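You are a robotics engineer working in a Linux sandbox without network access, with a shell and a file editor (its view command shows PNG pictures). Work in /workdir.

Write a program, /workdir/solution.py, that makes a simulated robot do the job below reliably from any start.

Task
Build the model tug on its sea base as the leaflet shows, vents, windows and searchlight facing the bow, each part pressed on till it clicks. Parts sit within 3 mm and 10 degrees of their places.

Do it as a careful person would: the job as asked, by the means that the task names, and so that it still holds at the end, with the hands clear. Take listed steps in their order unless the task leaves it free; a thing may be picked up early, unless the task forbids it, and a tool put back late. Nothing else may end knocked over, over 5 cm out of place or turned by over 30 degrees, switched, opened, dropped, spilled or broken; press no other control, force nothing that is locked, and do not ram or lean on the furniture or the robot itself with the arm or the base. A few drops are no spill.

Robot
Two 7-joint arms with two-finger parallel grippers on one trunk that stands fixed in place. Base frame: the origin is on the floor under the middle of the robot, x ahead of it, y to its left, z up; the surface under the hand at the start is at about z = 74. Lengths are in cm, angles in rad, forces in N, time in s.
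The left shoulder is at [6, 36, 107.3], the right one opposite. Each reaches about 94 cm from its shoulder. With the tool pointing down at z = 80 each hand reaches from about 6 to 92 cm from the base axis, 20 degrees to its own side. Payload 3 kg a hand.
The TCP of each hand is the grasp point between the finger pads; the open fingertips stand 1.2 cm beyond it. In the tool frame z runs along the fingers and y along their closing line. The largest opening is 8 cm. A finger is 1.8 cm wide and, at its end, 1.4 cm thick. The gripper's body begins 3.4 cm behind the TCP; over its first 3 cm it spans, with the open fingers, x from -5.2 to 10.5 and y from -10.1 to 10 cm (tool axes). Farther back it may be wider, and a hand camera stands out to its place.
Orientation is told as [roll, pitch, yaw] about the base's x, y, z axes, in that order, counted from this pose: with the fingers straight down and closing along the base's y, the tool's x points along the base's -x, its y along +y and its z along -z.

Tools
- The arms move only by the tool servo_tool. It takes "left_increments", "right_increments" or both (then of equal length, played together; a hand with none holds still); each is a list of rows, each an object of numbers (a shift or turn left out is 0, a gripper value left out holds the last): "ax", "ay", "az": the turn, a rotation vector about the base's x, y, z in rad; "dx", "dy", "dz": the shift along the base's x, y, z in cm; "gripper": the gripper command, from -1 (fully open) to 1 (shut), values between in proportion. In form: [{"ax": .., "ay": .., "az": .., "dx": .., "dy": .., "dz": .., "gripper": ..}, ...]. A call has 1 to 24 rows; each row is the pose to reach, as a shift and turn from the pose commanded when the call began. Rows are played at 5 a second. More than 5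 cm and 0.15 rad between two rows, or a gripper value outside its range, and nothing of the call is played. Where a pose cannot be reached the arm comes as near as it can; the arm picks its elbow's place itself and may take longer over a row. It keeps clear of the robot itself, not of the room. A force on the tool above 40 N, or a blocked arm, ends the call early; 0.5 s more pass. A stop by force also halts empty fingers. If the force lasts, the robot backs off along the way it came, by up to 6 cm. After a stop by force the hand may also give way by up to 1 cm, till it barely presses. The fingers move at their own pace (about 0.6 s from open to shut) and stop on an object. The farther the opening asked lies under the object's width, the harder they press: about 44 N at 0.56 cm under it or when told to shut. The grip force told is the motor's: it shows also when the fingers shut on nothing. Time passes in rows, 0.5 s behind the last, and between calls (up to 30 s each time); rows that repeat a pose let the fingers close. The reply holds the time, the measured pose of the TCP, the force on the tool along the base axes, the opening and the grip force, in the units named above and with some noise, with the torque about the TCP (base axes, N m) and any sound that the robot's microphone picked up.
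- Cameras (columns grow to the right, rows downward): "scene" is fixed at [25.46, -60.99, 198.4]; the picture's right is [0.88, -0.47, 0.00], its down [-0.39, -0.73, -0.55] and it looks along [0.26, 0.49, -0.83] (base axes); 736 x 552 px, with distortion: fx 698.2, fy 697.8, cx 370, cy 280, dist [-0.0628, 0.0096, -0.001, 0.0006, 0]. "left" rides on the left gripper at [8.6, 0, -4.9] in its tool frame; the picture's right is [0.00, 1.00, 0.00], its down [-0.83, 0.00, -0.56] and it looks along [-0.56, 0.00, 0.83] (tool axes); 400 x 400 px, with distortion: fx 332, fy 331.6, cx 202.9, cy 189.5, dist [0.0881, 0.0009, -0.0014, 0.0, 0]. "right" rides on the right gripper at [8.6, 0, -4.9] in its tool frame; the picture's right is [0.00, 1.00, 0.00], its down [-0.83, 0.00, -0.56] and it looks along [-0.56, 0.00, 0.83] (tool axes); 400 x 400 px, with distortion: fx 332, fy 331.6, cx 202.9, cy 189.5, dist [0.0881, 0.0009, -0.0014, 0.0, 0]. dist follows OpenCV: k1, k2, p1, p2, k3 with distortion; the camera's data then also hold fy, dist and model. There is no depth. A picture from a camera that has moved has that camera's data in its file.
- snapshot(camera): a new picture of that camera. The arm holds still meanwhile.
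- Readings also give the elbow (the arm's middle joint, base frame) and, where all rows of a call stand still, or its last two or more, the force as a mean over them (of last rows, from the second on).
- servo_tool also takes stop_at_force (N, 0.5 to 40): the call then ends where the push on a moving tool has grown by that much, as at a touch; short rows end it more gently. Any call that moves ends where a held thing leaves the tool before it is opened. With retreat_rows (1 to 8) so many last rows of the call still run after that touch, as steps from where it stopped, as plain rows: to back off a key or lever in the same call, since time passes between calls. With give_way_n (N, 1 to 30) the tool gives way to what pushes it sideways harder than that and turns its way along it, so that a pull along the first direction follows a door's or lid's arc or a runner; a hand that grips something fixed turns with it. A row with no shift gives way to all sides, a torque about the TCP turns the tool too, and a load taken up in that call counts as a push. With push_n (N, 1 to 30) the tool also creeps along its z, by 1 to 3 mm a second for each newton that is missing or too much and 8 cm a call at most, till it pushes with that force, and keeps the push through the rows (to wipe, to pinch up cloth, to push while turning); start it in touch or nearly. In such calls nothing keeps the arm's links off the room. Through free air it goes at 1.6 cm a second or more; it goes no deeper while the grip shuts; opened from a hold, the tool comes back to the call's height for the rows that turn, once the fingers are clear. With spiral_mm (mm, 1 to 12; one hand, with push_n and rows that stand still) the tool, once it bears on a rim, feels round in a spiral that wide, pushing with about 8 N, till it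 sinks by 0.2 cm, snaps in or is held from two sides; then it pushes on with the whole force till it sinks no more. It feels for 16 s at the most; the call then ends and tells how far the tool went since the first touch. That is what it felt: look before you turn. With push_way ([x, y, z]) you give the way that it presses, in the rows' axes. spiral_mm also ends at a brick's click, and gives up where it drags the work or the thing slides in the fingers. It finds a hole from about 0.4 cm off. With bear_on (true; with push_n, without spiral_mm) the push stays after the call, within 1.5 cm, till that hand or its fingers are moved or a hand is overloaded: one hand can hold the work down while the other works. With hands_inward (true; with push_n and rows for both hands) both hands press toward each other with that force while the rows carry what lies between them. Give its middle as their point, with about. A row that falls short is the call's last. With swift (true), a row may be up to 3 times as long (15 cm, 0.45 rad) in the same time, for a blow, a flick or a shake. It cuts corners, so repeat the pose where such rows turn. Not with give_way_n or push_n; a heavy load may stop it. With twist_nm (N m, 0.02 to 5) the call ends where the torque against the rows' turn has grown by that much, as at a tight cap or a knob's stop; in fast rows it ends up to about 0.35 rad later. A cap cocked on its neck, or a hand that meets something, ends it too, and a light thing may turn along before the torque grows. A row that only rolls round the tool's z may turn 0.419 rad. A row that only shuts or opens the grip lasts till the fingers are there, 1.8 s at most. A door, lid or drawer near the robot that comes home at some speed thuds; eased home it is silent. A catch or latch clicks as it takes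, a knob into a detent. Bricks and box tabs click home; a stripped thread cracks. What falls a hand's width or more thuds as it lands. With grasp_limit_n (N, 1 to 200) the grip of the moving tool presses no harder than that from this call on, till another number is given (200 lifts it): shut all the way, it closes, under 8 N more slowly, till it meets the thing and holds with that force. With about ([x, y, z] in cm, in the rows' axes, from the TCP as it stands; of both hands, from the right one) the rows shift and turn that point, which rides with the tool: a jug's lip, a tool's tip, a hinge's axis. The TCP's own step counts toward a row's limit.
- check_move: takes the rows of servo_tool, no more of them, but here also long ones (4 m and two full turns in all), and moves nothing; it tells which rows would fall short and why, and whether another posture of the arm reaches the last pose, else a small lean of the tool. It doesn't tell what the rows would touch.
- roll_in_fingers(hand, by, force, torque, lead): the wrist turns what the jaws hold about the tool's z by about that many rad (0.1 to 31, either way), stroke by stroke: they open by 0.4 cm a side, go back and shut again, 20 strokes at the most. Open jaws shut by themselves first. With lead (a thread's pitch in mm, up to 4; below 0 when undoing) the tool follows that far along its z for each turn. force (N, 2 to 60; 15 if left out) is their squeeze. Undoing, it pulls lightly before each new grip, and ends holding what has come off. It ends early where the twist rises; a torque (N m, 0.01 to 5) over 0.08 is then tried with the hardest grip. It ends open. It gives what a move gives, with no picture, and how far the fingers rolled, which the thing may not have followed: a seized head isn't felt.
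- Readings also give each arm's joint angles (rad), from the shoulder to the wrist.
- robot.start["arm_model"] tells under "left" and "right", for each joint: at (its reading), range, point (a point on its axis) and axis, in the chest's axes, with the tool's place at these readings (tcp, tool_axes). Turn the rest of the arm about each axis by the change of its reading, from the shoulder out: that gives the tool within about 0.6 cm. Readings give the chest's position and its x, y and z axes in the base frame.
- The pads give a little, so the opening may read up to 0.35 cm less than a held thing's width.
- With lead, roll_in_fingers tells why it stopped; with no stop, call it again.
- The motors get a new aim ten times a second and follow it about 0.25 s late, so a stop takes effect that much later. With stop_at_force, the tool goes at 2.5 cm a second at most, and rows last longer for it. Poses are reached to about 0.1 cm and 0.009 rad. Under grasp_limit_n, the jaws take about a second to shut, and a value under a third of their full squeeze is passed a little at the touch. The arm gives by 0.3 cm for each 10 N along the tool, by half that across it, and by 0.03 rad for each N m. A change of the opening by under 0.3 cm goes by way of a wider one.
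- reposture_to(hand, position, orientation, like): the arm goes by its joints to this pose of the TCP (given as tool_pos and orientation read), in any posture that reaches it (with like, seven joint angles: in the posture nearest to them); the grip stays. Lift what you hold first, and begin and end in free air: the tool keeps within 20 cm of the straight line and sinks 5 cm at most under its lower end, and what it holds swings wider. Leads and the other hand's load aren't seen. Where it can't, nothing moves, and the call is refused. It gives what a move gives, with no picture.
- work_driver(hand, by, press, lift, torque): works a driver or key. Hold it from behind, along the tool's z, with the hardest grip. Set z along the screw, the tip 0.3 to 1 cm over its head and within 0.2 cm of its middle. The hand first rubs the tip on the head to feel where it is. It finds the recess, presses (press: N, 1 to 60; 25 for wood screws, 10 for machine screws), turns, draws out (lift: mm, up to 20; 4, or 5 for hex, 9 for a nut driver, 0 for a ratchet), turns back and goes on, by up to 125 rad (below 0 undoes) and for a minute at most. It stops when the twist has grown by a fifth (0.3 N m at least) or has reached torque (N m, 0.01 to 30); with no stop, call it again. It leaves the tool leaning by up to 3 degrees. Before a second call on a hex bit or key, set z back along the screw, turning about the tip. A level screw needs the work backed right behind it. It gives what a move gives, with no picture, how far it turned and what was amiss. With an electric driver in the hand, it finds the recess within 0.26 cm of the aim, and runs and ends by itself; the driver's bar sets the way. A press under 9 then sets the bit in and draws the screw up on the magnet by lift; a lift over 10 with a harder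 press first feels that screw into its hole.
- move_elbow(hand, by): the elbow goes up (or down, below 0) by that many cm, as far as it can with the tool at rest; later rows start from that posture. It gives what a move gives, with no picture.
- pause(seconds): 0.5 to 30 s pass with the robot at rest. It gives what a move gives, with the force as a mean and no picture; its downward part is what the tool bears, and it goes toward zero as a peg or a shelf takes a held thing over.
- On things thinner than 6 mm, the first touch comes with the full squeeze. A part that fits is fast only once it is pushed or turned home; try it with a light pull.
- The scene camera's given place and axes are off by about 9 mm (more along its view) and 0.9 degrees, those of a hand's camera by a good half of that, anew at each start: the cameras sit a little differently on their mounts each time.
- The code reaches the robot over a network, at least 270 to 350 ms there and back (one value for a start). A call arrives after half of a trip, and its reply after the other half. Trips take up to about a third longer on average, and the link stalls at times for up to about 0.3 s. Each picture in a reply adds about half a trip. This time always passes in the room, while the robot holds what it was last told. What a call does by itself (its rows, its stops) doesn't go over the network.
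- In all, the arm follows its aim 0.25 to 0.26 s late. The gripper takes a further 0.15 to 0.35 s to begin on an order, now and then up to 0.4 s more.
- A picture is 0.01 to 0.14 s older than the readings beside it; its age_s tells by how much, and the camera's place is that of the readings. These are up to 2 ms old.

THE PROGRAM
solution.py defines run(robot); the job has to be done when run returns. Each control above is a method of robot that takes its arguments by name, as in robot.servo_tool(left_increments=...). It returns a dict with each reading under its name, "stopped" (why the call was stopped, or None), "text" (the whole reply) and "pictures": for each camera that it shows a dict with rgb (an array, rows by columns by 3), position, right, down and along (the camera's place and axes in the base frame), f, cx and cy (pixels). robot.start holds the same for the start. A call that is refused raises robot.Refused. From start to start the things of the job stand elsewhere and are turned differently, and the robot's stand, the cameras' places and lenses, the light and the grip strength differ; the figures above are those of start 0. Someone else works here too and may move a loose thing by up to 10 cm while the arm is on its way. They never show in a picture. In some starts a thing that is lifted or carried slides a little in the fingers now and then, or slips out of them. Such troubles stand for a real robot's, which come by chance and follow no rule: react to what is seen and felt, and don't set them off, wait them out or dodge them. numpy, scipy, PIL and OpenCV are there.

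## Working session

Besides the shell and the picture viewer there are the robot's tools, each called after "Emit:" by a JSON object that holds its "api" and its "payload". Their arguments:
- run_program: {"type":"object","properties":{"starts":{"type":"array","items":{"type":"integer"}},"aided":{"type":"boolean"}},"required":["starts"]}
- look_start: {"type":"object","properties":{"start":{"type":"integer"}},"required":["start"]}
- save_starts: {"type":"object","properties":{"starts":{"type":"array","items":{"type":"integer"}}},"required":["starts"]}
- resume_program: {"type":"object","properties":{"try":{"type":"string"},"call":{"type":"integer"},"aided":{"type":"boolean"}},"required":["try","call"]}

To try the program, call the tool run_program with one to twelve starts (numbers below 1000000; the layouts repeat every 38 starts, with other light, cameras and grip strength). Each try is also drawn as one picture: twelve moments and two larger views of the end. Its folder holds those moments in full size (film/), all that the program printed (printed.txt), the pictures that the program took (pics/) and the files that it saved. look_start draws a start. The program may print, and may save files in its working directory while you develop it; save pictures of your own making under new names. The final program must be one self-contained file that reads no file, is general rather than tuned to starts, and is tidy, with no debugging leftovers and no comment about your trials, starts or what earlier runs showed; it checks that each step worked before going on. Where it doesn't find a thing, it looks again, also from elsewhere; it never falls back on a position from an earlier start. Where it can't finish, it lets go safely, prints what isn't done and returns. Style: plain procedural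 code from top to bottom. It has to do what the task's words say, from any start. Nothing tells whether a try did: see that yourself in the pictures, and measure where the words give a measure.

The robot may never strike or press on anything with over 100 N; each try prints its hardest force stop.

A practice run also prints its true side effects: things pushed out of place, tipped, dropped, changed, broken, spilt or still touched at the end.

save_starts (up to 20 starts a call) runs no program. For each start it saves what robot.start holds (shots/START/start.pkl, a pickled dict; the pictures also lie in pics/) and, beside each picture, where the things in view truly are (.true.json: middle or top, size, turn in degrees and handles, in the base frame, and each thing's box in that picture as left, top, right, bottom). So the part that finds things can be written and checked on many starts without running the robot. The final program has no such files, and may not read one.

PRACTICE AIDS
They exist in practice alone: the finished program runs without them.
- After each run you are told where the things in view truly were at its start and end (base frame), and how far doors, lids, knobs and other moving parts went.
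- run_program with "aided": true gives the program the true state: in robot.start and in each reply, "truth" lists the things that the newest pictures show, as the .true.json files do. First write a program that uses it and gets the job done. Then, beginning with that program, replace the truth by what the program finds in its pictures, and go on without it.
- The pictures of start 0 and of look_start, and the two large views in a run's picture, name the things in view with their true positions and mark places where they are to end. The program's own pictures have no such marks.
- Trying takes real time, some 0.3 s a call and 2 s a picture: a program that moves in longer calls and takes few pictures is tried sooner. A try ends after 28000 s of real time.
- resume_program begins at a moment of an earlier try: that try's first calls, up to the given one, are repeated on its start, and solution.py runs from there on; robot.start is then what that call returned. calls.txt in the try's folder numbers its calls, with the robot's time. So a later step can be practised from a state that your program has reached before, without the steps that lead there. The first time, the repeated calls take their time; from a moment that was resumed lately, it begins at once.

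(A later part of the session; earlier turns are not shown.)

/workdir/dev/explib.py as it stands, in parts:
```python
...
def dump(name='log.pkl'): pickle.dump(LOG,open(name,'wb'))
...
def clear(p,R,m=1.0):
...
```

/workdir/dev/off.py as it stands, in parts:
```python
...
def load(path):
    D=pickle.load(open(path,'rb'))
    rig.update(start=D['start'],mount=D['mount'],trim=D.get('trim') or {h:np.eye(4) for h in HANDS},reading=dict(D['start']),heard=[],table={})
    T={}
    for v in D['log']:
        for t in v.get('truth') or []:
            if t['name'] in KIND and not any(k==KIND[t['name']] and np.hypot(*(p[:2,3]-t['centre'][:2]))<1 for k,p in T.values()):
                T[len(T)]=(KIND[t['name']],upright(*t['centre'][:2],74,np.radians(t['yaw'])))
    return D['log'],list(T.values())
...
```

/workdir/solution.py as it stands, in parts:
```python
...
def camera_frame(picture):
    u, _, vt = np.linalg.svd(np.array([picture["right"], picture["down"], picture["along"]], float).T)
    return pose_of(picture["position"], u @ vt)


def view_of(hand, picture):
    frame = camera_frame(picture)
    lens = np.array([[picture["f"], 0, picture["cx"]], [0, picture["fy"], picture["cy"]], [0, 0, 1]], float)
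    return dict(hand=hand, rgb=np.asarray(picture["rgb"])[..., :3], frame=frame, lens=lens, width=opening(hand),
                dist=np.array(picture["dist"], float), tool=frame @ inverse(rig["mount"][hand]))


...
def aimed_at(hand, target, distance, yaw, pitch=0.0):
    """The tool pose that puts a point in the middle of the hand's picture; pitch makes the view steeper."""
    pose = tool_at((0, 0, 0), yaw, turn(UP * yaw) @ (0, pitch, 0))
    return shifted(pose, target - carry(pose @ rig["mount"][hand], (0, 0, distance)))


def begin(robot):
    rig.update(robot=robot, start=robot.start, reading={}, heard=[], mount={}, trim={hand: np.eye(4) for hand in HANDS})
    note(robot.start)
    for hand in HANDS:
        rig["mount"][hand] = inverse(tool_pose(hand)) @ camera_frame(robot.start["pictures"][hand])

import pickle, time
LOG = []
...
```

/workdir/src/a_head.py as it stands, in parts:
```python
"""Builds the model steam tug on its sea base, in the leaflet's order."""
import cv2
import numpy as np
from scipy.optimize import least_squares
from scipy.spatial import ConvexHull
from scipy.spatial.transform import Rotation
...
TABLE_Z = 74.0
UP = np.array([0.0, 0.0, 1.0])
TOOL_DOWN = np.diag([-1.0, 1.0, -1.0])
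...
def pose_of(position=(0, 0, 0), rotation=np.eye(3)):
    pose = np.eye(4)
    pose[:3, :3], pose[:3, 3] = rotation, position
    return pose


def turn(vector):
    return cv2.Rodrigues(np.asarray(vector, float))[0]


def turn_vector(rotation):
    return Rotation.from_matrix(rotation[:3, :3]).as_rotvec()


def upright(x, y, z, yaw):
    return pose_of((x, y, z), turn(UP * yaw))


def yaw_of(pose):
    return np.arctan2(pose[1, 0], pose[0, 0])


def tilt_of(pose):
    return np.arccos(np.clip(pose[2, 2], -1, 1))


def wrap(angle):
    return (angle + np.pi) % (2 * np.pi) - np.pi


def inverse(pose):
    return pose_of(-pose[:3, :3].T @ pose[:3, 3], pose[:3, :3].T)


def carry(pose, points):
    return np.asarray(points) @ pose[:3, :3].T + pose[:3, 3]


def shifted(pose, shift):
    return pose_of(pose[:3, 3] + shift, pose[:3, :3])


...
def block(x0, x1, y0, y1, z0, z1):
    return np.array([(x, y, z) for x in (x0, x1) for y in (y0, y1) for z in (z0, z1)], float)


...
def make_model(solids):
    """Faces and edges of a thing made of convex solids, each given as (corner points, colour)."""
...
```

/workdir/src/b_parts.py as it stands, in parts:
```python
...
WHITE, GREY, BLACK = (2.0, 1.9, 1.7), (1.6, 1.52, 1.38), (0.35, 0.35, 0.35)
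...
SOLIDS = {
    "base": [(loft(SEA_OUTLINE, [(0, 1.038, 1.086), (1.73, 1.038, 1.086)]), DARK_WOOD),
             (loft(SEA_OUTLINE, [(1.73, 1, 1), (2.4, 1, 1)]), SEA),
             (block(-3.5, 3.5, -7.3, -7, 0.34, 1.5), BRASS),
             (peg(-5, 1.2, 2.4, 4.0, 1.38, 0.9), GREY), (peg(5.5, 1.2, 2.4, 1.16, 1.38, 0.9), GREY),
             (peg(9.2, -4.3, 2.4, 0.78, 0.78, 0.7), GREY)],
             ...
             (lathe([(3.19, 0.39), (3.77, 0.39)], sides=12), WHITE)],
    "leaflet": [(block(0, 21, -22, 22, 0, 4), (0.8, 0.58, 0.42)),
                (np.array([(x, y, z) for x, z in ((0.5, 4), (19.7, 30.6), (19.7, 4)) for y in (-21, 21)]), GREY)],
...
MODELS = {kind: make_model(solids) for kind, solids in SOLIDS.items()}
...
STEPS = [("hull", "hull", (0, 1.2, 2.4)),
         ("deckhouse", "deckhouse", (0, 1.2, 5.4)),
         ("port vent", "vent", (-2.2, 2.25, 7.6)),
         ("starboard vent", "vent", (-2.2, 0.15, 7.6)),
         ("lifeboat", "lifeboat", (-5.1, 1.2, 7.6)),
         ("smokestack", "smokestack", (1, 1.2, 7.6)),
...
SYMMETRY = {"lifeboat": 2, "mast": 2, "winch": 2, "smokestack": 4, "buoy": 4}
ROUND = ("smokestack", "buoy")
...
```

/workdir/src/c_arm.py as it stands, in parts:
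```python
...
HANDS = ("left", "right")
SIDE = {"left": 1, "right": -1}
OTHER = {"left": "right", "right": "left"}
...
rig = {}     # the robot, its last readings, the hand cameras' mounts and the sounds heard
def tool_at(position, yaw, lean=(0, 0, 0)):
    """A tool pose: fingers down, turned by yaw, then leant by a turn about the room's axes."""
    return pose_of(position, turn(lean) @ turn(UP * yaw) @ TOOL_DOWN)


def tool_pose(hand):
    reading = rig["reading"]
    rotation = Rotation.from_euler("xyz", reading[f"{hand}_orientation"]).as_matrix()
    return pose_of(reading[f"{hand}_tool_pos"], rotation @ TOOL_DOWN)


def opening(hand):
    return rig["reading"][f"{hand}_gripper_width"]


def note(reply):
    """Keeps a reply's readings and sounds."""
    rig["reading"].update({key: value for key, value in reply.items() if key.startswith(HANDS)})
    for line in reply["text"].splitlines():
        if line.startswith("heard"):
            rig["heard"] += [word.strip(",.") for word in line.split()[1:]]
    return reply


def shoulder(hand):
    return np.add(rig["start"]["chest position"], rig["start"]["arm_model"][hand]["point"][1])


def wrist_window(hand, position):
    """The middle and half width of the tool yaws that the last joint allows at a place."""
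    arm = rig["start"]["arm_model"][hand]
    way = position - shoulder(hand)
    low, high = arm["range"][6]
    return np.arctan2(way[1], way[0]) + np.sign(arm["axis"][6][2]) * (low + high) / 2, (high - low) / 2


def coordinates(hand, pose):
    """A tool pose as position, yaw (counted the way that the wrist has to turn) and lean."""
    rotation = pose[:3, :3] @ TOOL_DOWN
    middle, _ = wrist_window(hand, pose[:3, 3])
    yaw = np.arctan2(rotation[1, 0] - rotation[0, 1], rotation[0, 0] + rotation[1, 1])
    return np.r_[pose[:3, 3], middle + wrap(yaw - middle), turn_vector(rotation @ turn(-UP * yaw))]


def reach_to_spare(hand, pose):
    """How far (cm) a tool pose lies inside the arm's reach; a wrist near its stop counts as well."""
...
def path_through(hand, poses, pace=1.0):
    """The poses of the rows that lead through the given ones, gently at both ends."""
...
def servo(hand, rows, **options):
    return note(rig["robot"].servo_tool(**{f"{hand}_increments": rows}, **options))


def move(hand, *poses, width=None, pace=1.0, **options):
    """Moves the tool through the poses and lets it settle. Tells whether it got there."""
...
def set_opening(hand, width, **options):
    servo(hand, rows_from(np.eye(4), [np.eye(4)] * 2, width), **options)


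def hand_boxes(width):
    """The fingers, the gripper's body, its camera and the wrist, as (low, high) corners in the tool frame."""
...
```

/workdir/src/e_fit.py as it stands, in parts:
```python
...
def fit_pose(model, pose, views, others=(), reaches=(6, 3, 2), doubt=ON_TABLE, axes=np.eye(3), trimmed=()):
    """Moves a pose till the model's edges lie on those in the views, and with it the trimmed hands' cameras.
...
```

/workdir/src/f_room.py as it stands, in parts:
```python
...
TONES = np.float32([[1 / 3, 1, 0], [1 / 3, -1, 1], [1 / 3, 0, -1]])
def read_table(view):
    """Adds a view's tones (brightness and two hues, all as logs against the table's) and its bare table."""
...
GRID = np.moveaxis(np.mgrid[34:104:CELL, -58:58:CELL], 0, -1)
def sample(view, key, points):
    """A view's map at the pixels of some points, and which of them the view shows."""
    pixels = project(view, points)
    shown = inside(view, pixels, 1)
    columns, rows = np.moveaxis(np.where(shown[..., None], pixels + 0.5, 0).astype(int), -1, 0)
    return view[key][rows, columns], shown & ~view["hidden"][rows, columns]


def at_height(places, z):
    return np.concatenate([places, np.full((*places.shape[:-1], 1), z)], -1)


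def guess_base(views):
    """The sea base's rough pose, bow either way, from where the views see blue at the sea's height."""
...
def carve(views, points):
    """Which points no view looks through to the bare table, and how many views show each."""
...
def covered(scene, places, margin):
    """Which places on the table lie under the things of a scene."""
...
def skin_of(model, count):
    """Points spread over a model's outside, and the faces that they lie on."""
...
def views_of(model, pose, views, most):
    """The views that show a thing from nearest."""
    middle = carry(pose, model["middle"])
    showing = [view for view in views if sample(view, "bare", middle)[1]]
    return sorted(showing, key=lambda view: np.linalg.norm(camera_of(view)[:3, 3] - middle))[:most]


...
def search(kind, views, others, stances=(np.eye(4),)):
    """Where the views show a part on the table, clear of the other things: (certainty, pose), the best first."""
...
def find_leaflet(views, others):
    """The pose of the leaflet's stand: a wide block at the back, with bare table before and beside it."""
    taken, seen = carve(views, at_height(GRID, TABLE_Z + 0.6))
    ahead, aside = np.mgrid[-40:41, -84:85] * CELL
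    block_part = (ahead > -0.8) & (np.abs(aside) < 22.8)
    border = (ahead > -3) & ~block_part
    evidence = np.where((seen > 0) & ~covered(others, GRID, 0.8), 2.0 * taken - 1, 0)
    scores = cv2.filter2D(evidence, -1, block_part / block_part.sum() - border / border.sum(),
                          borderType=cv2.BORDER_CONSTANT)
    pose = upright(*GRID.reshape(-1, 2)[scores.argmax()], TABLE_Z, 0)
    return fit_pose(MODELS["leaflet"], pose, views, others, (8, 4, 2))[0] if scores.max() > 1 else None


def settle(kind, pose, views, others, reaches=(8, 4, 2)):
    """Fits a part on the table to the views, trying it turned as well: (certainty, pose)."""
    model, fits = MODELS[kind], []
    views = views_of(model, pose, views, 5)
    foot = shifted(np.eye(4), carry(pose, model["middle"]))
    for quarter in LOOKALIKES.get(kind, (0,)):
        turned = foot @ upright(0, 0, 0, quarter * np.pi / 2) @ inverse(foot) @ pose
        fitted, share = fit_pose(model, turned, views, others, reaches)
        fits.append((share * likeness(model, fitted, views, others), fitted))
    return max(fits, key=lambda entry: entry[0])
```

```bash
cd /workdir && python3 - <<'E'
s=open('src/b_parts.py').read()
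a=s.index('    "leaflet": ['); b=s.index('}\nMODELS')
s=s[:a]+'''    "leaflet": [(block(0, 21, -21.8, 21.8, 0, 4), (0.7, 0.5, 0.36)),
                (np.array([(x, y, z) for x, z in ((0.5, 4.4), (0.6, 4), (19.7, 4), (19.7, 30.6)) for y in (-21, 21)]),
                 GREY)],
'''+s[b:]
s+='''# Ways to hold a standing part: the fingers' closing line (degrees from the bow), the TCP's height, the width there.
GRIPS = {"hull": [(90, 2.3, 5.6)],
         "deckhouse": [(90, 1.6, 3.55)],
         "vent": [(0, 3.1, 1.35), (90, 3.1, 1.4)],
         "lifeboat": [(90, 1.45, 1.55), (0, 1.45, 3.4)],
         "smokestack": [(angle, 5.1, 2.25) for angle in range(0, 180, 15)],
         "wheelhouse": [(90, 2.0, 3.35), (0, 2.0, 3.15)],
         "roof": [(90, 1.35, 3.92), (0, 1.35, 3.8)],
         "mast": [(0, 7.4, 0.5), (90, 9.0, 0.5)],
         "winch": [(90, 1.6, 2.57), (0, 1.5, 1.9)],
         "buoy": [(angle, 1.35, 2.3) for angle in range(0, 180, 15)]}
'''
open('src/b_parts.py','w').write(s)
s=open('src/f_room.py').read()
a=s.index('    pose = upright(*GRID.reshape'); b=s.index('def settle(')
s=s[:a]+'''    if scores.max() < 1:
        return None
    x, y = GRID.reshape(-1, 2)[scores.argmax()]
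    views = [view for view in views if sample(view, "bare", np.array([x, y, TABLE_Z + 4]))[1]]
    # Things that stand close before it look like a part of its block, so its front may lie farther back.
    fits = [fit_pose(MODELS["leaflet"], upright(x + back, y, TABLE_Z, 0), views, others, (6, 3, 2))
            for back in np.arange(-0.5, 10, 0.8)]
    return max(fits, key=lambda fit: fit[1])[0]


def other_things(views, known):
    """Points that fill whatever else may stand on the table."""
    places = GRID[::3, ::3]
    places = places[carve(views, at_height(places, TABLE_Z + 0.6))[0] & ~covered(known, places, 2.5)]
    columns = np.stack([at_height(places, TABLE_Z + z) for z in np.arange(2.5, 21, 1.2)])
    filled, seen = carve(views, columns)
    return columns[np.logical_and.accumulate(filled | (seen == 0))]


'''+s[b:]
s=s.replace('''def settle(kind, pose, views, others, reaches=(8, 4, 2)):''','''def settle(kind, pose, views, others):''')
s=s.replace('''fit_pose(model, turned, views, others, reaches)''','''fit_pose(model, turned, views, others, (18, 9, 4, 2) if model["radius"] > 6 else (8, 4, 2))''')
open('src/f_room.py','w').write(s)
E
cat > src/g_plan.py <<'E'


# ---------------------------------------------------------------- planning grips and paths

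job = {}     # the boat so far and its pose, the leaflet's pose, the loose parts and the other things on the table
GAP = 1.8    # how much wider than a part the fingers open to take it
RELEASE_GAP = 1.2
HOVER = 2.0  # the height over its seat from which a part is lined up
PITCHES, ROLLS = np.radians([0, 10, -10, 20, -20, 30, -30, 40]), np.radians([0, 8, -8, 15, -15, 22, -22])


def scene_without(part=None):
    loose = [(MODELS[p["kind"]], p["pose"]) for p in job["loose"] if p is not part and p["pose"] is not None]
    return [(job["boat"], job["base"]), (MODELS["leaflet"], job["leaflet"]), *loose]


def cloud(model, pose):
    if "cloud" not in model:
        model["cloud"] = np.vstack([model["corners"], skin_of(model, int(200 * model["radius"]))[0]])
    return carry(pose, model["cloud"])


def obstacles(part=None):
    return np.vstack([job["others"], *[cloud(*thing) for thing in scene_without(part)]])


def gaps(pose, boxes, points):
    """How far each of some boxes, given in a pose's frame, stays from the points and from the table."""
    local = carry(inverse(pose), points)
    local = local[((local > boxes[:, 0].min(0) - 3) & (local < boxes[:, 1].max(0) + 3)).all(1)][:, None]
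    apart = np.maximum(boxes[:, 0] - local, local - boxes[:, 1]).max(2).min(0, initial=3)
    return apart, (boxes * pose[2, :3]).min(1).sum(1) + pose[2, 3] - TABLE_Z


def awkwardness(hand, pose, width, points):
    """The cost of working at a tool pose, and of the way in and out; infinite where the hand cannot."""
    spare, room = np.inf, np.inf
    for shift in (0 * UP, -3 * pose[:3, 2], 3 * UP, 9 * UP - 4 * pose[:3, 2]):
        spare = min(spare, reach_to_spare(hand, shifted(pose, shift)))
        if spare < 0.7:
            return np.inf
        apart, above = gaps(shifted(pose, shift), hand_boxes(width), points)
        room = min(room, 4 * apart[:6].min(), apart[6:].min(), above[6:].min())
        if room < 0.6:
            return np.inf
    return 0.15 * max(0, 5 - spare) + 0.8 * max(0, 2 - room)


def seats_of(kind, seat):
    """The poses in which a part fits its seat."""
    count = SYMMETRY.get(kind, 1)
    return [upright(*seat, 2 * np.pi * k / count) for k in range(count)]


def best_seat(hand, held, kind, seat, width, points):
    """The easiest way to seat a part that lies so in the hand: (cost, its pose on the base)."""
    return min(((awkwardness(hand, job["base"] @ pose @ inverse(held), width + RELEASE_GAP, points), pose)
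                for pose in seats_of(kind, seat)), key=lambda entry: entry[0])


def grips_for(kind, pose):
    """Ways to take a standing part, as (cost, the tool's pose in its frame, width), the plainest first."""
    grips = []
    for rank, (angle, height, width) in enumerate(GRIPS[kind]):
        for yaw, pitch, roll in product(np.radians([angle + 90, angle - 90]), PITCHES, ROLLS):
            grip = pose_of(UP * height, turn(UP * yaw) @ turn((0, pitch, 0)) @ turn((roll, 0, 0)) @ TOOL_DOWN)
            lowest = gaps(shifted(grip, UP * TABLE_Z), hand_boxes(width + GAP), np.zeros((0, 3)))[1][:6].min()
            raised = max(0, 0.15 - lowest)
            if raised < 0.45 or width > 3.5 and raised < 0.7:
                cost = 2 * abs(pitch) + (4 if kind == "hull" else 12) * abs(roll) + (kind not in ROUND) * 1.5 * rank
                grips.append((cost, shifted(grip, UP * raised), width))
    return sorted(grips, key=lambda entry: entry[0])


def plan_grip(part, pose, seat):
    """The best way to take a part at a pose: hand, grip and width, and whether it can go straight to its seat."""
    kind, points, best = part["kind"], obstacles(part), None
    around = np.vstack([points, cloud(MODELS[kind], pose)])
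    around = around[np.linalg.norm(around[:, :2] - pose[:2, 3], axis=1) < 30]
    at_seat = points[np.linalg.norm(points[:, :2] - carry(job["base"], seat)[:2], axis=1) < 30]
    for cost, grip, width in grips_for(kind, pose):
        for hand in HANDS:
            total = cost + 0.01 * abs(pose[1, 3] - 36 * SIDE[hand])
            if total < (best["cost"] if best else np.inf):
                total += awkwardness(hand, pose @ grip, min(width + GAP, 7.6), around)
            if total < (best["cost"] if best else np.inf):
                seating = best_seat(hand, inverse(grip), kind, seat, width, at_seat)[0]
                total += min(seating, 4)
                if total < (best["cost"] if best else np.inf):
                    best = dict(cost=total, hand=hand, grip=grip, width=width, direct=seating < 4)
    return best


def plan_rest(hand, part, held, width, seat):
    """A free place on the table where a held part can be put down and taken again the right way."""
    points, model, best = obstacles(part), MODELS[part["kind"]], (np.inf, None)
    places = GRID[::8, ::8][job["bare"][::8, ::8]]
    room = cKDTree(points[:, :2]).query(places)[0] - np.hypot(*model["high"][:2])
    merit = np.minimum(room, 9) - 0.15 * np.linalg.norm(places - (54, 8 * SIDE[hand]), axis=1) - 100 * (room < 2.5)
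    for _ in range(6):
        k = merit.argmax()
        for yaw in yaw_of(job["base"]) + np.arange(8) * np.pi / 4 if merit[k] > -50 else ():
            pose = upright(*places[k], TABLE_Z, yaw)
            cost = awkwardness(hand, pose @ inverse(held), width + RELEASE_GAP, points)
            again = plan_grip(part, pose, seat) if cost < best[0] else None
            if again and cost + again["cost"] < best[0]:
                best = cost + again["cost"], pose
        if best[0] < 2.5:
            break
        merit[np.linalg.norm(places - places[k], axis=1) < 8] = -100
    return best[1]


def travel(hand, goal, width=None, load=None):
    """Moves the tool up, across and down to a pose, clear of everything. load is the part that it holds."""
    start, points = tool_pose(hand), obstacles(load)
    boxes = hand_boxes(max(opening(hand), width or 0))
    if load:
        corners = carry(load["held"], MODELS[load["kind"]]["corners"])
        boxes = np.vstack([boxes, [[corners.min(0), corners.max(0)]]])
    best = (0.3, None)
    for rise, bend in product((0, 2, 4, 7, 10, 14, 18, 23), (False, True)):
        ends = [shifted(pose, UP * (max(start[2, 3], goal[2, 3]) + rise - pose[2, 3])) for pose in (start, goal)]
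        drawn_in = [shifted(pose, (min(0, 62 - pose[0, 3]), 0, 0)) for pose in ends]
        way = [ends[0], *drawn_in * bend, ends[1]]
        room = 2.0
        for pose in path_through(hand, way, 0.7):
            room = min(room, np.min(gaps(pose, boxes, points)), 3 * reach_to_spare(hand, pose) + 2)
            if room <= best[0]:
                break
        best = max(best, (room, way), key=lambda entry: entry[0])
        if room >= 2.0:
            break
    way = best[1]
    return (way is not None and (way[0][2, 3] < start[2, 3] + 0.3 or move(hand, way[0]))
            and move(hand, *way[1:], width=width) and (way[-1][2, 3] < goal[2, 3] + 0.3 or move(hand, goal, pace=0.6)))
E
sed -i 's/^import cv2/from itertools import product\n\nimport cv2/; s/import ConvexHull/import ConvexHull, cKDTree/' src/a_head.py
cat > src/h_job.py <<'E'


# ---------------------------------------------------------------- looking round

LOOK_Z = 103.0
SURVEY = [(42, 10, 0.0), (44, 30, 0.0), (52, 10, 0.9), (70, 8, 0.1), (71, 32, -0.1), (60, 38, -1.2)]
SURE = 0.27  # the certainty from which a part counts as seen


def look(hand):
    view = read_table(take_view(hand))
    rig["pose"][hand] = view["tool"]
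    return view


def park_pose(hand):
    return tool_at((38, 44 * SIDE[hand], 105), -0.9 * SIDE[hand])


def park(hand):
    if np.linalg.norm(tool_pose(hand)[:3, 3] - park_pose(hand)[:3, 3]) > 2:
        return travel(hand, park_pose(hand), 8) if "others" in job else move(hand, park_pose(hand), width=8)
    return True


def look_from(hand, poses):
    """Views from those of the poses that the hand gets to."""
    park(OTHER[hand])
    go = travel if "others" in job else move
    return [look(hand) for pose in poses if reach_to_spare(hand, pose) > 0.5 and go(hand, pose, width=8)]


def survey(aside=0):
    """Views of the whole table from both hands; aside varies the viewpoints."""
    return [view for hand in HANDS for view in look_from(hand, [
        tool_at((x - 3 * aside, SIDE[hand] * (y + 3 * aside), LOOK_Z), SIDE[hand] * (yaw - 0.3 * aside))
        for x, y, yaw in SURVEY])]


def calibrate(views):
    """Finds the sea base, and on it how each camera truly sits on its hand. Adds its views to the others."""
    guess = guess_base(views)
    if guess is None:
        return None
    for hand in HANDS[::-1]:
        middle, _ = wrist_window(hand, guess[:3, 3])
        views += look_from(hand, [aimed_at(hand, guess[:3, 3] + 2 * UP, 28, middle + SIDE[hand] * yaw, pitch)
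                                  for yaw, pitch in ((-1.9, 0.15), (0, 0), (1.9, 0.15))])
    guess, fits = guess_base(views), []
    for yaw in (0, np.pi):
        rig["trim"] = {hand: np.eye(4) for hand in HANDS}
        fit = fit_pose(MODELS["base"], guess @ upright(0, 0, 0, yaw), views, (), (30, 20, 12, 6, 3, 2), trimmed=HANDS)
        fits.append((*fit, rig["trim"]))
    pose, share, rig["trim"] = max(fits, key=lambda fit: fit[1])
    return pose if share > 0.68 else None


def map_table():
    """Looks over the table till it knows the base, the leaflet's stand and all else that stands there."""
    views = [read_table(view_of(hand, rig["start"]["pictures"][hand])) for hand in HANDS]
    for attempt in range(3):
        views += survey(attempt)
        job["base"] = calibrate(views)
        job["leaflet"] = None if job["base"] is None else find_leaflet(views, [(job["boat"], job["base"])])
        if job["leaflet"] is not None:
            break
        views = []
    else:
        return False
    for part in sorted(job["loose"], key=lambda part: -MODELS[part["kind"]]["radius"]):
        spot(part, views)
    job["others"] = other_things(views, scene_without())
    taken, seen = carve(views, at_height(GRID, TABLE_Z + 0.6))
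    job["bare"] = cv2.erode((~taken & (seen > 1)).astype(np.uint8), np.ones((15, 15))) > 0
    return True


def spot(part, views):
    """Seeks a part in some views, and tells whether it is there."""
    found = search(part["kind"], views, scene_without(part))
    if found and found[0][0] > SURE:
        part.update(pose=found[0][1], views=views_of(MODELS[part["kind"]], found[0][1], views, 4), socket=False)
    else:
        part["pose"] = None
    return part["pose"] is not None


def seek(part):
    """Looks for a part round where it last was, then over the whole table."""
    if part["last"] is not None:
        hand = "left" if part["last"][1] > 0 else "right"
        target = np.r_[part["last"][:2], TABLE_Z]
        heading = np.arctan2(*(target - shoulder(hand))[1::-1])
        poses = [aimed_at(hand, target, 36, heading + yaw, -0.1) for yaw in (-0.8, 0, 0.8)]
        if spot(part, look_from(hand, poses)):
            return True
    return spot(part, survey(1)) or spot(part, survey(-1))


def recheck(part, view):
    """Refits a loose part to a close view, and tells whether it is still about where it was."""
    kind, others = part["kind"], scene_without(part)
    certainty, pose = settle(kind, part["pose"], [view], others)
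    if certainty < SURE:
        part.update(last=part["pose"][:3, 3], pose=None)
        return False
    part["views"] = [view] + part["views"] * int(np.linalg.norm((pose - part["pose"])[:3, 3]) < 0.4)
    pose = settle(kind, pose, part["views"], others)[1]
    if kind in ROUND:
        pose = upright(*pose[:3, 3], yaw_of(part["pose"]))
    change, part["pose"] = inverse(part["pose"]) @ pose, pose
    return np.linalg.norm(change[:3, 3]) < 0.8 and abs(yaw_of(change)) < 0.2


def refit_boat(views, others=()):
    """Refits the boat to some views, and tells whether it is still about where it was."""
    pose, share = fit_pose(job["boat"], job["base"], views, [*scene_without()[1:], *others], (9, 4, 2, 2),
                           (0.3, 0.3, 1e-4, 1e-5, 1e-5, 0.02))
    if share > 0.5:
        job["base"] = pose
    return share > 0.5


# ---------------------------------------------------------------- handling a part

def holds(hand, part):
    return abs(opening(hand) - part["width"]) < 0.4 and opening(hand) > 0.1


def refit_held(part, view, doubt):
    """Refits how a part lies in the fingers, and tells whether the view shows it so."""
    pose, share = fit_pose(MODELS[part["kind"]], view["tool"] @ part["held"], [view], scene_without(part),
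                           (12, 6, 3, 2), doubt, view["tool"][:3, :3])
    if share > 0.4:
        part["held"] = inverse(view["tool"]) @ pose
    return share > 0.4


def pick_up(part, plan):
    """Takes a part by a planned grip and lifts it. Tells whether it is in the hand."""
    hand, grip, model = plan["hand"], plan["grip"], MODELS[part["kind"]]
    back = (model["high"][2] - grip[2, 3] + 3.5) * grip[:3, 2] / grip[2, 2]
    wide = min(plan["width"] + GAP, 7.6)
    if not (park(OTHER[hand]) and travel(hand, part["pose"] @ shifted(grip, back), wide)
            and recheck(part, look(hand))):
        return False
    if move(hand, part["pose"] @ grip, stop_at_force=8):
        set_opening(hand, 0)
        if -0.45 < opening(hand) - plan["width"] < 0.7 and opening(hand) > 0.1:
            part.update(held=inverse(tool_pose(hand)) @ part["pose"], width=opening(hand), last=part["pose"][:3, 3],
                        pose=None)
            move(hand, shifted(tool_pose(hand), 3 * UP), pace=0.4)
            if holds(hand, part) and refit_held(part, look(hand), (0.15, 0.15, 0.04, 0.03, 0.03, 0.05)):
                return True
            move(hand, shifted(tool_pose(hand), -2.9 * UP), stop_at_force=4)
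        set_opening(hand, wide)
    move(hand, shifted(tool_pose(hand), -4 * tool_pose(hand)[:3, 2]), pace=0.4)
    return False


def socket_yaw(part, view, pose):
    """How the square socket in a round part's underside is turned in the part's frame, or None."""
    square = np.moveaxis(np.mgrid[-2:2:0.025, -2:2:0.025], 0, -1)
    tones, _ = sample(view, "tones", carry(pose, at_height(square, 0)))
    hue = (np.log(SOLIDS[part["kind"]][0][1]) @ TONES)[1:]
    coloured = (tones[..., 1:] @ hue / (hue @ hue) > 0.5).astype(np.uint8)
    outlines = cv2.findContours(coloured, cv2.RETR_EXTERNAL, cv2.CHAIN_APPROX_NONE)[0]
    if not outlines:
        return None
    face = cv2.fillConvexPoly(np.zeros_like(coloured), cv2.convexHull(max(outlines, key=cv2.contourArea)), 1)
    face = cv2.erode(face, cv2.getStructuringElement(cv2.MORPH_ELLIPSE, (17, 17))) > 0
    if not face.any():
        return None
    dark = face & (tones[..., 0] < np.mean(np.percentile(tones[face, 0], (10, 70))))
    count, patches, stats, _ = cv2.connectedComponentsWithStats(dark.astype(np.uint8))
    if count < 2:
        return None
    hole = square[patches == 1 + stats[1:, cv2.CC_STAT_AREA].argmax()] @ (1, 1j)
    hole -= hole.mean()
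    corners = np.sum(hole ** 4) / np.sum(np.abs(hole) ** 4)
    return np.angle(-corners) / 4 if abs(corners) > 0.25 and 0.4 < len(hole) * 0.025 ** 2 < 1.4 else None


def read_socket(hand, part):
    """Shows a round part's underside to the other hand, to learn how its socket is turned."""
    side, other = SIDE[hand], OTHER[hand]
    ready = tool_at((50, 14 * side, 104), 0)
    shown = tool_at((50, 12 * side, 104), 0, (-side * np.pi / 2, 0, 0))
    if not (travel(hand, ready, load=part) and move(hand, shown) and holds(hand, part)):
        return False
    for distance, pitch in ((16, -0.97), (18, -0.8), (15, -1.05)):
        viewpoint = aimed_at(other, (shown @ part["held"])[:3, 3], distance, side * np.pi / 2, pitch)
        move(other, shifted(viewpoint, (0, -8 * side, 0)), viewpoint)
        yaw = socket_yaw(part, look(other), tool_pose(hand) @ part["held"])
        if yaw is not None:
            part.update(held=part["held"] @ upright(0, 0, 0, yaw), socket=True)
            break
    move(other, shifted(viewpoint, (0, -12 * side, 0)), park_pose(other))
    return move(hand, ready) and part["socket"]


def let_go(hand, part):
    """Opens the fingers round a part and draws them back along themselves."""
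    set_opening(hand, min(part["width"] + RELEASE_GAP, 8))
    move(hand, shifted(tool_pose(hand), -3.5 * tool_pose(hand)[:3, 2]), pace=0.3)
    part["held"] = None


def put_down(hand, part, seat):
    """Stands a held part on a free place of the table."""
    pose = plan_rest(hand, part, part["held"], part["width"], seat)
    if pose is None or not travel(hand, shifted(pose, HOVER * UP) @ inverse(part["held"]), load=part):
        return False
    refit_held(part, look(hand), SLIDING)
    move(hand, shifted(pose, -0.3 * UP) @ inverse(part["held"]), stop_at_force=3)
    let_go(hand, part)
    part.update(pose=pose, views=[])
    return True


SLIDING = (0.2, 0.05, 0.05, 0.01, 0.03, 0.01)


def clicks(since):
    """How many more joints have snapped home than have popped loose, from some sound on."""
    return rig["heard"][since:].count("snap") - rig["heard"][since:].count("pop")


def press_on(hand, part, place):
    """Lines a held part up over its place on the boat and presses it on. Tells whether it clicked."""
    def over(height):
        return shifted(job["base"] @ place, height * UP) @ inverse(part["held"])

    if not travel(hand, over(HOVER), load=part):
        return False
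    view = look(hand)
    refit_held(part, view, SLIDING)
    if part["kind"] not in ("hull", "deckhouse"):
        refit_boat([view], [(MODELS[part["kind"]], view["tool"] @ part["held"])])
    move(hand, over(1.15))
    look(hand)
    move(hand, over(1.05))
    since = len(rig["heard"])
    for force, feel in ((8, {}), (14, {}), (20, {}), (14, {"spiral_mm": 3}), (25, {"spiral_mm": 3})):
        servo(hand, [{}] * 5, push_n=force, push_way=[0, 0, -1], **feel)
        if clicks(since) > 0:
            return True
    move(hand, over(HOVER), pace=0.3)
    return False


def add_to_boat(part, place):
    job["loose"].remove(part)
    job["solids"] += [(carry(place, points), colour) for points, colour in SOLIDS[part["kind"]]]
    job["boat"] = make_model(job["solids"])


def fit_part(kind, seat):
    """Brings a loose part of a kind to its seat, with as many new tries as it needs. Tells whether it is on."""
    part = min((part for part in job["loose"] if part["kind"] == kind), key=lambda part: part["pose"] is None)
    for _ in range(10):
        if part["pose"] is None and not seek(part):
            return False
        plan = plan_grip(part, part["pose"], seat)
        if plan is None:
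            return False
        hand = plan["hand"]
        if kind in ("hull", "deckhouse"):
            middle, _ = wrist_window(hand, job["base"][:3, 3])
            yaw = coordinates(hand, job["base"] @ upright(*seat, 0) @ plan["grip"])[3]
            refit_boat(look_from(hand, [aimed_at(hand, carry(job["base"], seat), 22, yaw)]))
        if not pick_up(part, plan):
            continue
        if kind not in ROUND or part["socket"] or read_socket(hand, part):
            cost, place = best_seat(hand, part["held"], kind, seat, part["width"], obstacles(part))
            for _ in range(2 if cost < np.inf else 0):
                if holds(hand, part) and press_on(hand, part, place):
                    let_go(hand, part)
                    add_to_boat(part, place)
                    return True
        if holds(hand, part):
            if not put_down(hand, part, seat):
                return False
        else:
            part.update(last=tool_pose(hand)[:3, 3], held=None)
    return False


# ---------------------------------------------------------------- the job

def run(robot):
    rig.update(robot=robot, start=robot.start, reading={}, pose={}, heard=[], table={},
               trim={hand: np.eye(4) for hand in HANDS})
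    note(robot.start)
    rig["mount"] = {hand: inverse(tool_pose(hand)) @ camera_frame(robot.start["pictures"][hand]) for hand in HANDS}
    job.clear()
    job.update(solids=list(SOLIDS["base"]), boat=MODELS["base"],
               loose=[dict(kind=kind, pose=None, last=None, held=None, socket=False) for _, kind, _ in STEPS])
    if not map_table():
        print("Not done: the sea base or the leaflet was not found.")
        return
    for number, (name, kind, seat) in enumerate(STEPS):
        if not fit_part(kind, seat):
            print("Not done:", ", ".join(step[0] for step in STEPS[number:]))
            break
    for hand in HANDS:
        park(hand)
E
python3 - <<'E'
s=open('/workdir/src/c_arm.py').read()
a=s.index('def tool_pose(hand)'); b=s.index('def opening')
s=s[:a]+'''def tool_pose(hand):
    return rig["pose"][hand]


'''+s[b:]
s=s.replace('''    for line in reply["text"]''','''    for hand in HANDS:
        rotation = Rotation.from_euler("xyz", rig["reading"][f"{hand}_orientation"]).as_matrix()
        rig["pose"][hand] = pose_of(rig["reading"][f"{hand}_tool_pos"], rotation @ TOOL_DOWN)
    for line in reply["text"]''')
open('/workdir/src/c_arm.py','w').write(s)
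E
cat > dev/tail.py <<'E'


# ================================================================ development only
import pickle as _pk, time as _time, traceback as _tb, sys as _sys
np.set_printoptions(precision=2, suppress=True, linewidth=200)
_LOG, _TXT, _DEPTH, _TRUTH, _N = [], [], [0], {}, [0]
_KIND = {'model sea base': 'base', 'model hull': 'hull', 'deckhouse': 'deckhouse', 'wheelhouse': 'wheelhouse', 'wheelhouse roof': 'roof', 'cowl vent': 'vent', 'model smokestack': 'smokestack', 'lifeboat': 'lifeboat', 'model winch': 'winch', 'model mast': 'mast', 'model buoy': 'buoy'}
def _say(*a): _TXT.append(f"{_N[0]:3d} {_T[0]:5.0f} " + " " * _DEPTH[0] + " ".join(str(x) for x in a))
_T = [0.0]
def _p(pose): return "None" if pose is None else f"{pose[:3, 3]} y{np.degrees(yaw_of(pose)):.1f} t{np.degrees(tilt_of(pose)):.1f}"
def _tool(h, pose): c = coordinates(h, pose); return f"{c[:3]} y{np.degrees(c[3]):.0f} l{np.degrees(c[4:6]).round(0)}"
def _true(kind, pose):
    ts = [t for t in _TRUTH.get("now") or [] if _KIND.get(t["name"]) == kind]
    if not ts or pose is None: return ""
    m = carry(pose, MODELS[kind]["middle"]); t = min(ts, key=lambda t: np.linalg.norm(m - t["centre"])); n = SYMMETRY.get(kind, 1)
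    return f"| err {m - t['centre']} y{np.degrees(wrap(n * (yaw_of(pose) - np.radians(t['yaw']))) / n):.1f} tilt {t['tilt']}"
class _Robot:
    def __init__(s, r): s.r = r; s.start = r.start; s.Refused = r.Refused
    def __getattr__(s, name):
        def call(**kw):
            _N[0] += 1
            out = getattr(s.r, name)(**kw)
            _T[0] = out.get("time_s", _T[0])
            if name == "snapshot": _TRUTH["now"] = out.get("truth")
            if name != "snapshot":
                extra = [l[:150] for l in out["text"].split("\n") if not l.startswith(("left", "right", "time", "chest", "stops so"))]
                h = "left" if "left_increments" in kw or kw.get("hand") == "left" else "right"
                opts = {k: v for k, v in kw.items() if "increments" not in k and k != "push_way"}
                if extra or out.get("stopped") or "push_n" in kw:
                    _say("  >", name[:5], h[0], opts, out.get(h + "_tool_pos"), "F", out.get(h + "_wrist_force"), "w", out.get(h + "_gripper_width"), out.get("stopped") or "", extra)
            return out
        return call
def _state():
    return dict(base=job.get("base"), leaflet=job.get("leaflet"), built=len(STEPS) - len(job["loose"]), solids=list(job["solids"]),
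                loose=[{k: v for k, v in p.items() if k != "views"} for p in job["loose"]])
_take = take_view
def take_view(hand):
    v = _take(hand); f = _sys._getframe(2); tag = []
    while f and len(tag) < 3:
        if f.f_code.co_name not in ("look", "wrapped", "look_from", "<listcomp>"): tag.append(f.f_code.co_name)
        f = f.f_back
    _LOG.append(dict(v, tag=" ".join(tag[:1]), call=_N[0], truth=_TRUTH.get("now"), state=_state(), q=rig["reading"][hand + "_joint angles"])); v["n"] = len(_LOG) - 1
    return v
def _wrap(name, before=None, after=None):
    if name not in globals(): return
    fn = globals()[name]
    def wrapped(*a, **k):
        if before: _say(name, before(*a, **k))
        _DEPTH[0] += 1
        try: out = fn(*a, **k)
        finally: _DEPTH[0] -= 1
        if after:
            text = after(out, *a, **k)
            if text is not None: _say(name, "->", text)
        return out
    globals()[name] = wrapped
_SH = [0, 0]
_wrap("fit_pose", after=lambda o, *a, **k: _SH.__setitem__(0, round(o[1], 2)))
_wrap("settle", after=lambda o, *a, **k: _SH.__setitem__(1, round(o[0], 2)))
_wrap("search", after=lambda o, kind, *a, **k: f"{kind} " + " ".join(f"{c:.2f}{p[:2, 3].round(0)}" for c, p in o[:4]))
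_wrap("calibrate", after=lambda o, v: f"{_p(o)} {[(rig['trim'][h][:3, 3], turn_vector(rig['trim'][h]) * 100) for h in HANDS]}")
_wrap("find_leaflet", after=lambda o, *a: _p(o))
_wrap("fit_part", before=lambda kind, *a: f"=========== {kind}", after=lambda o, *a: o)
_wrap("seek", before=lambda part: part["kind"], after=lambda o, part: _p(part["pose"]))
_wrap("plan_grip", after=lambda o, part, pose, seat: None if _sys._getframe(2).f_code.co_name == "plan_rest" else o and f"{_p(pose)} {o['hand']} cost {o['cost']:.1f} direct {o['direct']} w{o['width']} {_tool(o['hand'], pose @ o['grip'])}")
_wrap("plan_rest", after=lambda o, *a: _p(o))
_wrap("recheck", after=lambda o, part, v: f"{o} #{v['n']} cert {_SH[1]} {_p(part['pose'])} {_true(part['kind'], part['pose'])}")
_wrap("refit_held", after=lambda o, part, v, *a: f"{o} #{v['n']} share {_SH[0]} w{opening(v['hand'])} {part['held'][:3, 3]} {_true(part['kind'], v['tool'] @ part['held'])}")
_wrap("refit_boat", after=lambda o, vs, *a: f"{o} #{[v['n'] for v in vs]} share {_SH[0]} {_p(job['base'])} {_true('base', job['base'])}")
_wrap("socket_yaw", after=lambda o, part, v, pose: f"#{v['n']} {o if o is None else np.degrees(o).round(1)}")
_wrap("travel", after=lambda o, h, g, *a, **k: None if o else f"FAILED {h} {_tool(h, g)} at {_tool(h, tool_pose(h))}")
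_wrap("move", after=lambda o, h, *g, **k: None if o else f"short {h} {_tool(h, g[-1])} at {_tool(h, tool_pose(h))} q {np.array(rig['reading'][h + '_joint angles'])}")
_wrap("pick_up", after=lambda o, part, plan: None if o else f"False w{opening(plan['hand'])}")
_wrap("press_on", before=lambda h, part, place: "to " + _tool(h, job["base"] @ place @ inverse(part["held"])), after=lambda o, *a: o)
_wrap("put_down", after=lambda o, *a: o)
for _name in globals().get("_EXTRA", ()): _wrap(_name, after=lambda o, *a, **k: o)
_run = run
def run(robot):
    try: _run(_Robot(robot))
    except Exception: _say(_tb.format_exc()); print("CRASH")
    finally:
        open("trace.txt", "w").write("\n".join(_TXT) + "\n")
        _pk.dump(dict(log=_LOG, start={k: v for k, v in robot.start.items()}, mount=rig["mount"], trim=rig["trim"], others=job.get("others"), bare=job.get("bare")), open("log.pkl", "wb"))
        print("heard", rig["heard"].count("snap"), "snap", rig["heard"].count("pop"), "pop")
E
cat > build.sh <<'E'
#!/bin/bash
# build.sh [dev]: joins src/*.py into solution.py; with "dev" the logging tail is added
cd /workdir; cat src/*.py > solution.py; [ "$1" = dev ] && cat dev/tail.py >> solution.py; python3 -c "exec(open('solution.py').read())" && wc -l solution.py
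E
chmod +x build.sh; ./build.sh dev
sed -i 's/heard=\[\],table={})/heard=[],table={},pose={})/' dev/off.py
cat > dev/t4.py <<'E'
exec(open('dev/off.py').read())
for path in sys.argv[1:]:
    L,T=load(path); V=[read_table(v) for v in L if v['tag'] in('start','survey','base')]
    job.clear(); job.update(solids=list(SOLIDS["base"]), boat=MODELS["base"],base=[p for k,p in T if k=='base'][0],loose=[dict(kind=k,pose=p,socket=True) for k,p in T if k!='base'])
    job['leaflet']=find_leaflet(V,[(job['boat'],job['base'])]); job['others']=other_things(V,scene_without())
    taken, seen = carve(V, at_height(GRID, TABLE_Z + 0.6)); job["bare"] = cv2.erode((~taken & (seen > 1)).astype(np.uint8), np.ones((15, 15))) > 0
    print(path,job['leaflet'][:2,3],len(job['others']))
    for name,kind,seat in STEPS:
        part=[p for p in job['loose'] if p['kind']==kind][0]; t=time.time()
        o=plan_grip(part,part['pose'],seat)
        if o is None: print('  ',name,'NONE',part['pose'][:2,3])
        elif o['cost']>1.5:
            c=coordinates(o['hand'],part['pose']@o['grip']); print('  ',name,part['pose'][:2,3],o['hand'],round(o['cost'],1),o['direct'],o['width'],np.degrees(c[3:6]).round(),round(time.time()-t,1),end=' ')
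            if not o['direct']: r=plan_rest(o['hand'],part,inverse(o['grip']),o['width'],seat); print('rest',r if r is None else r[:2,3],round(time.time()-t,1),end='')
            print()
        job['loose']=[p for p in job['loose'] if p is not part]; job["solids"] += [(carry(upright(*seat,0), points), colour) for points, colour in SOLIDS[kind]]; job["boat"] = make_model(job["solids"])
E
export OPENBLAS_NUM_THREADS=1; python3 dev/t4.py runs/009_start{0,3,5}/log.pkl > view/a.txt 2>&1 & python3 dev/t4.py runs/009_start{8,11,16}/log.pkl > view/b.txt 2>&1; wait; cat view/a.txt view/b.txt
```

```text
1251 solution.py
runs/009_start0/log.pkl [88.466  8.112] 16387
   hull NONE [82.4 12.9]
   port vent [ 83.3 -20.6] right 2.2 True 1.35 [145. -11. -16.] 0.5 
   starboard vent [ 42.4 -17. ] right 3.4 True 1.35 [-73.  17.  13.] 0.8 
   lifeboat [ 75.5 -17. ] right 1.6 True 1.55 [76.  0.  0.] 0.5 
   smokestack [ 88.4 -25.1] right 1.6 True 2.25 [  8.   3. -20.] 0.8 
   buoy NONE [90.8 40.2]
runs/009_start3/log.pkl [ 88.413 -11.951] 14800
   hull NONE [ 80.1 -14.1]
   deckhouse [84.7 21.4] left 2.8 True 3.55 [-45.  -7.  -7.] 0.3 
   lifeboat [ 88.8 -39.1] right 3.2 True 1.55 [188.   3. -20.] 0.5 
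   wheelhouse [53.8 24.2] right 2.9 True 3.35 [228.   0.   0.] 0.7 
   roof [ 53.  -12.5] right 4.3 False 3.92 [105.   0.   0.] 0.9 rest [46.  -7.6] 1.9
   mast [ 59.6 -42.4] right 2.5 True 0.5 [ 52. -32.  25.] 0.6 
   winch [ 69.1 -40.9] right 4.1 False 2.57 [-77.   0.   0.] 0.8 rest [46.  -7.6] 1.6
   buoy [77.9  7.1] left 5.4 False 2.3 [-183.   -1.  -10.] 1.4 rest [55.6 18.8] 222.1
runs/009_start5/log.pkl [88.383  7.983] 14928
   hull [78.5  4.1] left 2.0 True 5.6 [-82.   1.  -8.] 0.2 
   port vent [ 74.8 -24.9] right 5.7 True 1.4 [145. -28. -29.] 1.1 
   mast [ 86.3 -24.7] right 3.2 True 0.5 [-28.  -5.  -9.] 0.8 
   buoy [73.9 29.4] left 4.9 False 2.3 [-140.    0.    0.] 4.0 rest [48.4 28.4] 201.6
runs/009_start8/log.pkl [88.501  2.903] 15358
   hull NONE [81.9  0.7]
   deckhouse NONE [89.1 31.5]
   starboard vent [44.2 -2.3] right 8.3 False 1.4 [ 88. -40.   1.] 1.0 rest [50.8  6.8] 1.3
   winch [ 85.4 -21.4] right 7.0 False 1.9 [27.  5. -9.] 0.7 rest [ 50.8 -12.4] 1.4
   buoy [83.8 21.9] left 3.5 True 2.3 [-150.   20.  -35.] 1.5 
runs/009_start11/log.pkl [83.415  3.035] 13070
   hull NONE [77.2  3.5]
   port vent NONE [ 66.5 -33.2]
   starboard vent [48.6  7.7] left 1.6 True 1.35 [-135.   -7.    7.] 0.5 
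   winch [ 61.7 -18.3] left 2.1 True 2.57 [-77.   0.   0.] 0.8 
   buoy [56.6 25. ] left 2.9 True 2.3 [-178.    1.  -40.] 3.4 
runs/009_start16/log.pkl [83.452  7.85 ] 14834
   hull NONE [78.5  7.7]
   deckhouse [78.2 39.2] left 4.6 False 3.55 [-61.   0.   0.] 0.4 rest [38.8  2. ] 1.8
   port vent [ 66.2 -18.8] left 3.7 True 1.4 [-205.   -4.   -9.] 0.7 
   starboard vent [ 68.6 -27.2] right 5.7 True 1.35 [135. -38. -19.] 1.0 
   lifeboat [ 54.8 -21.2] right 5.7 False 1.55 [-54.  16.  12.] 0.7 rest [43.6 -0.4] 2.6
   wheelhouse [77.7 25.1] left 2.0 True 3.35 [-42.   0.   0.] 1.0 
   roof [56.7 33.8] left 4.8 False 3.92 [-76.   0.   0.] 0.9 rest [43.6 -0.4] 2.4
   buoy [68.2 33.9] left 2.8 True 2.3 [-67.  37.  16.] 4.9 
```

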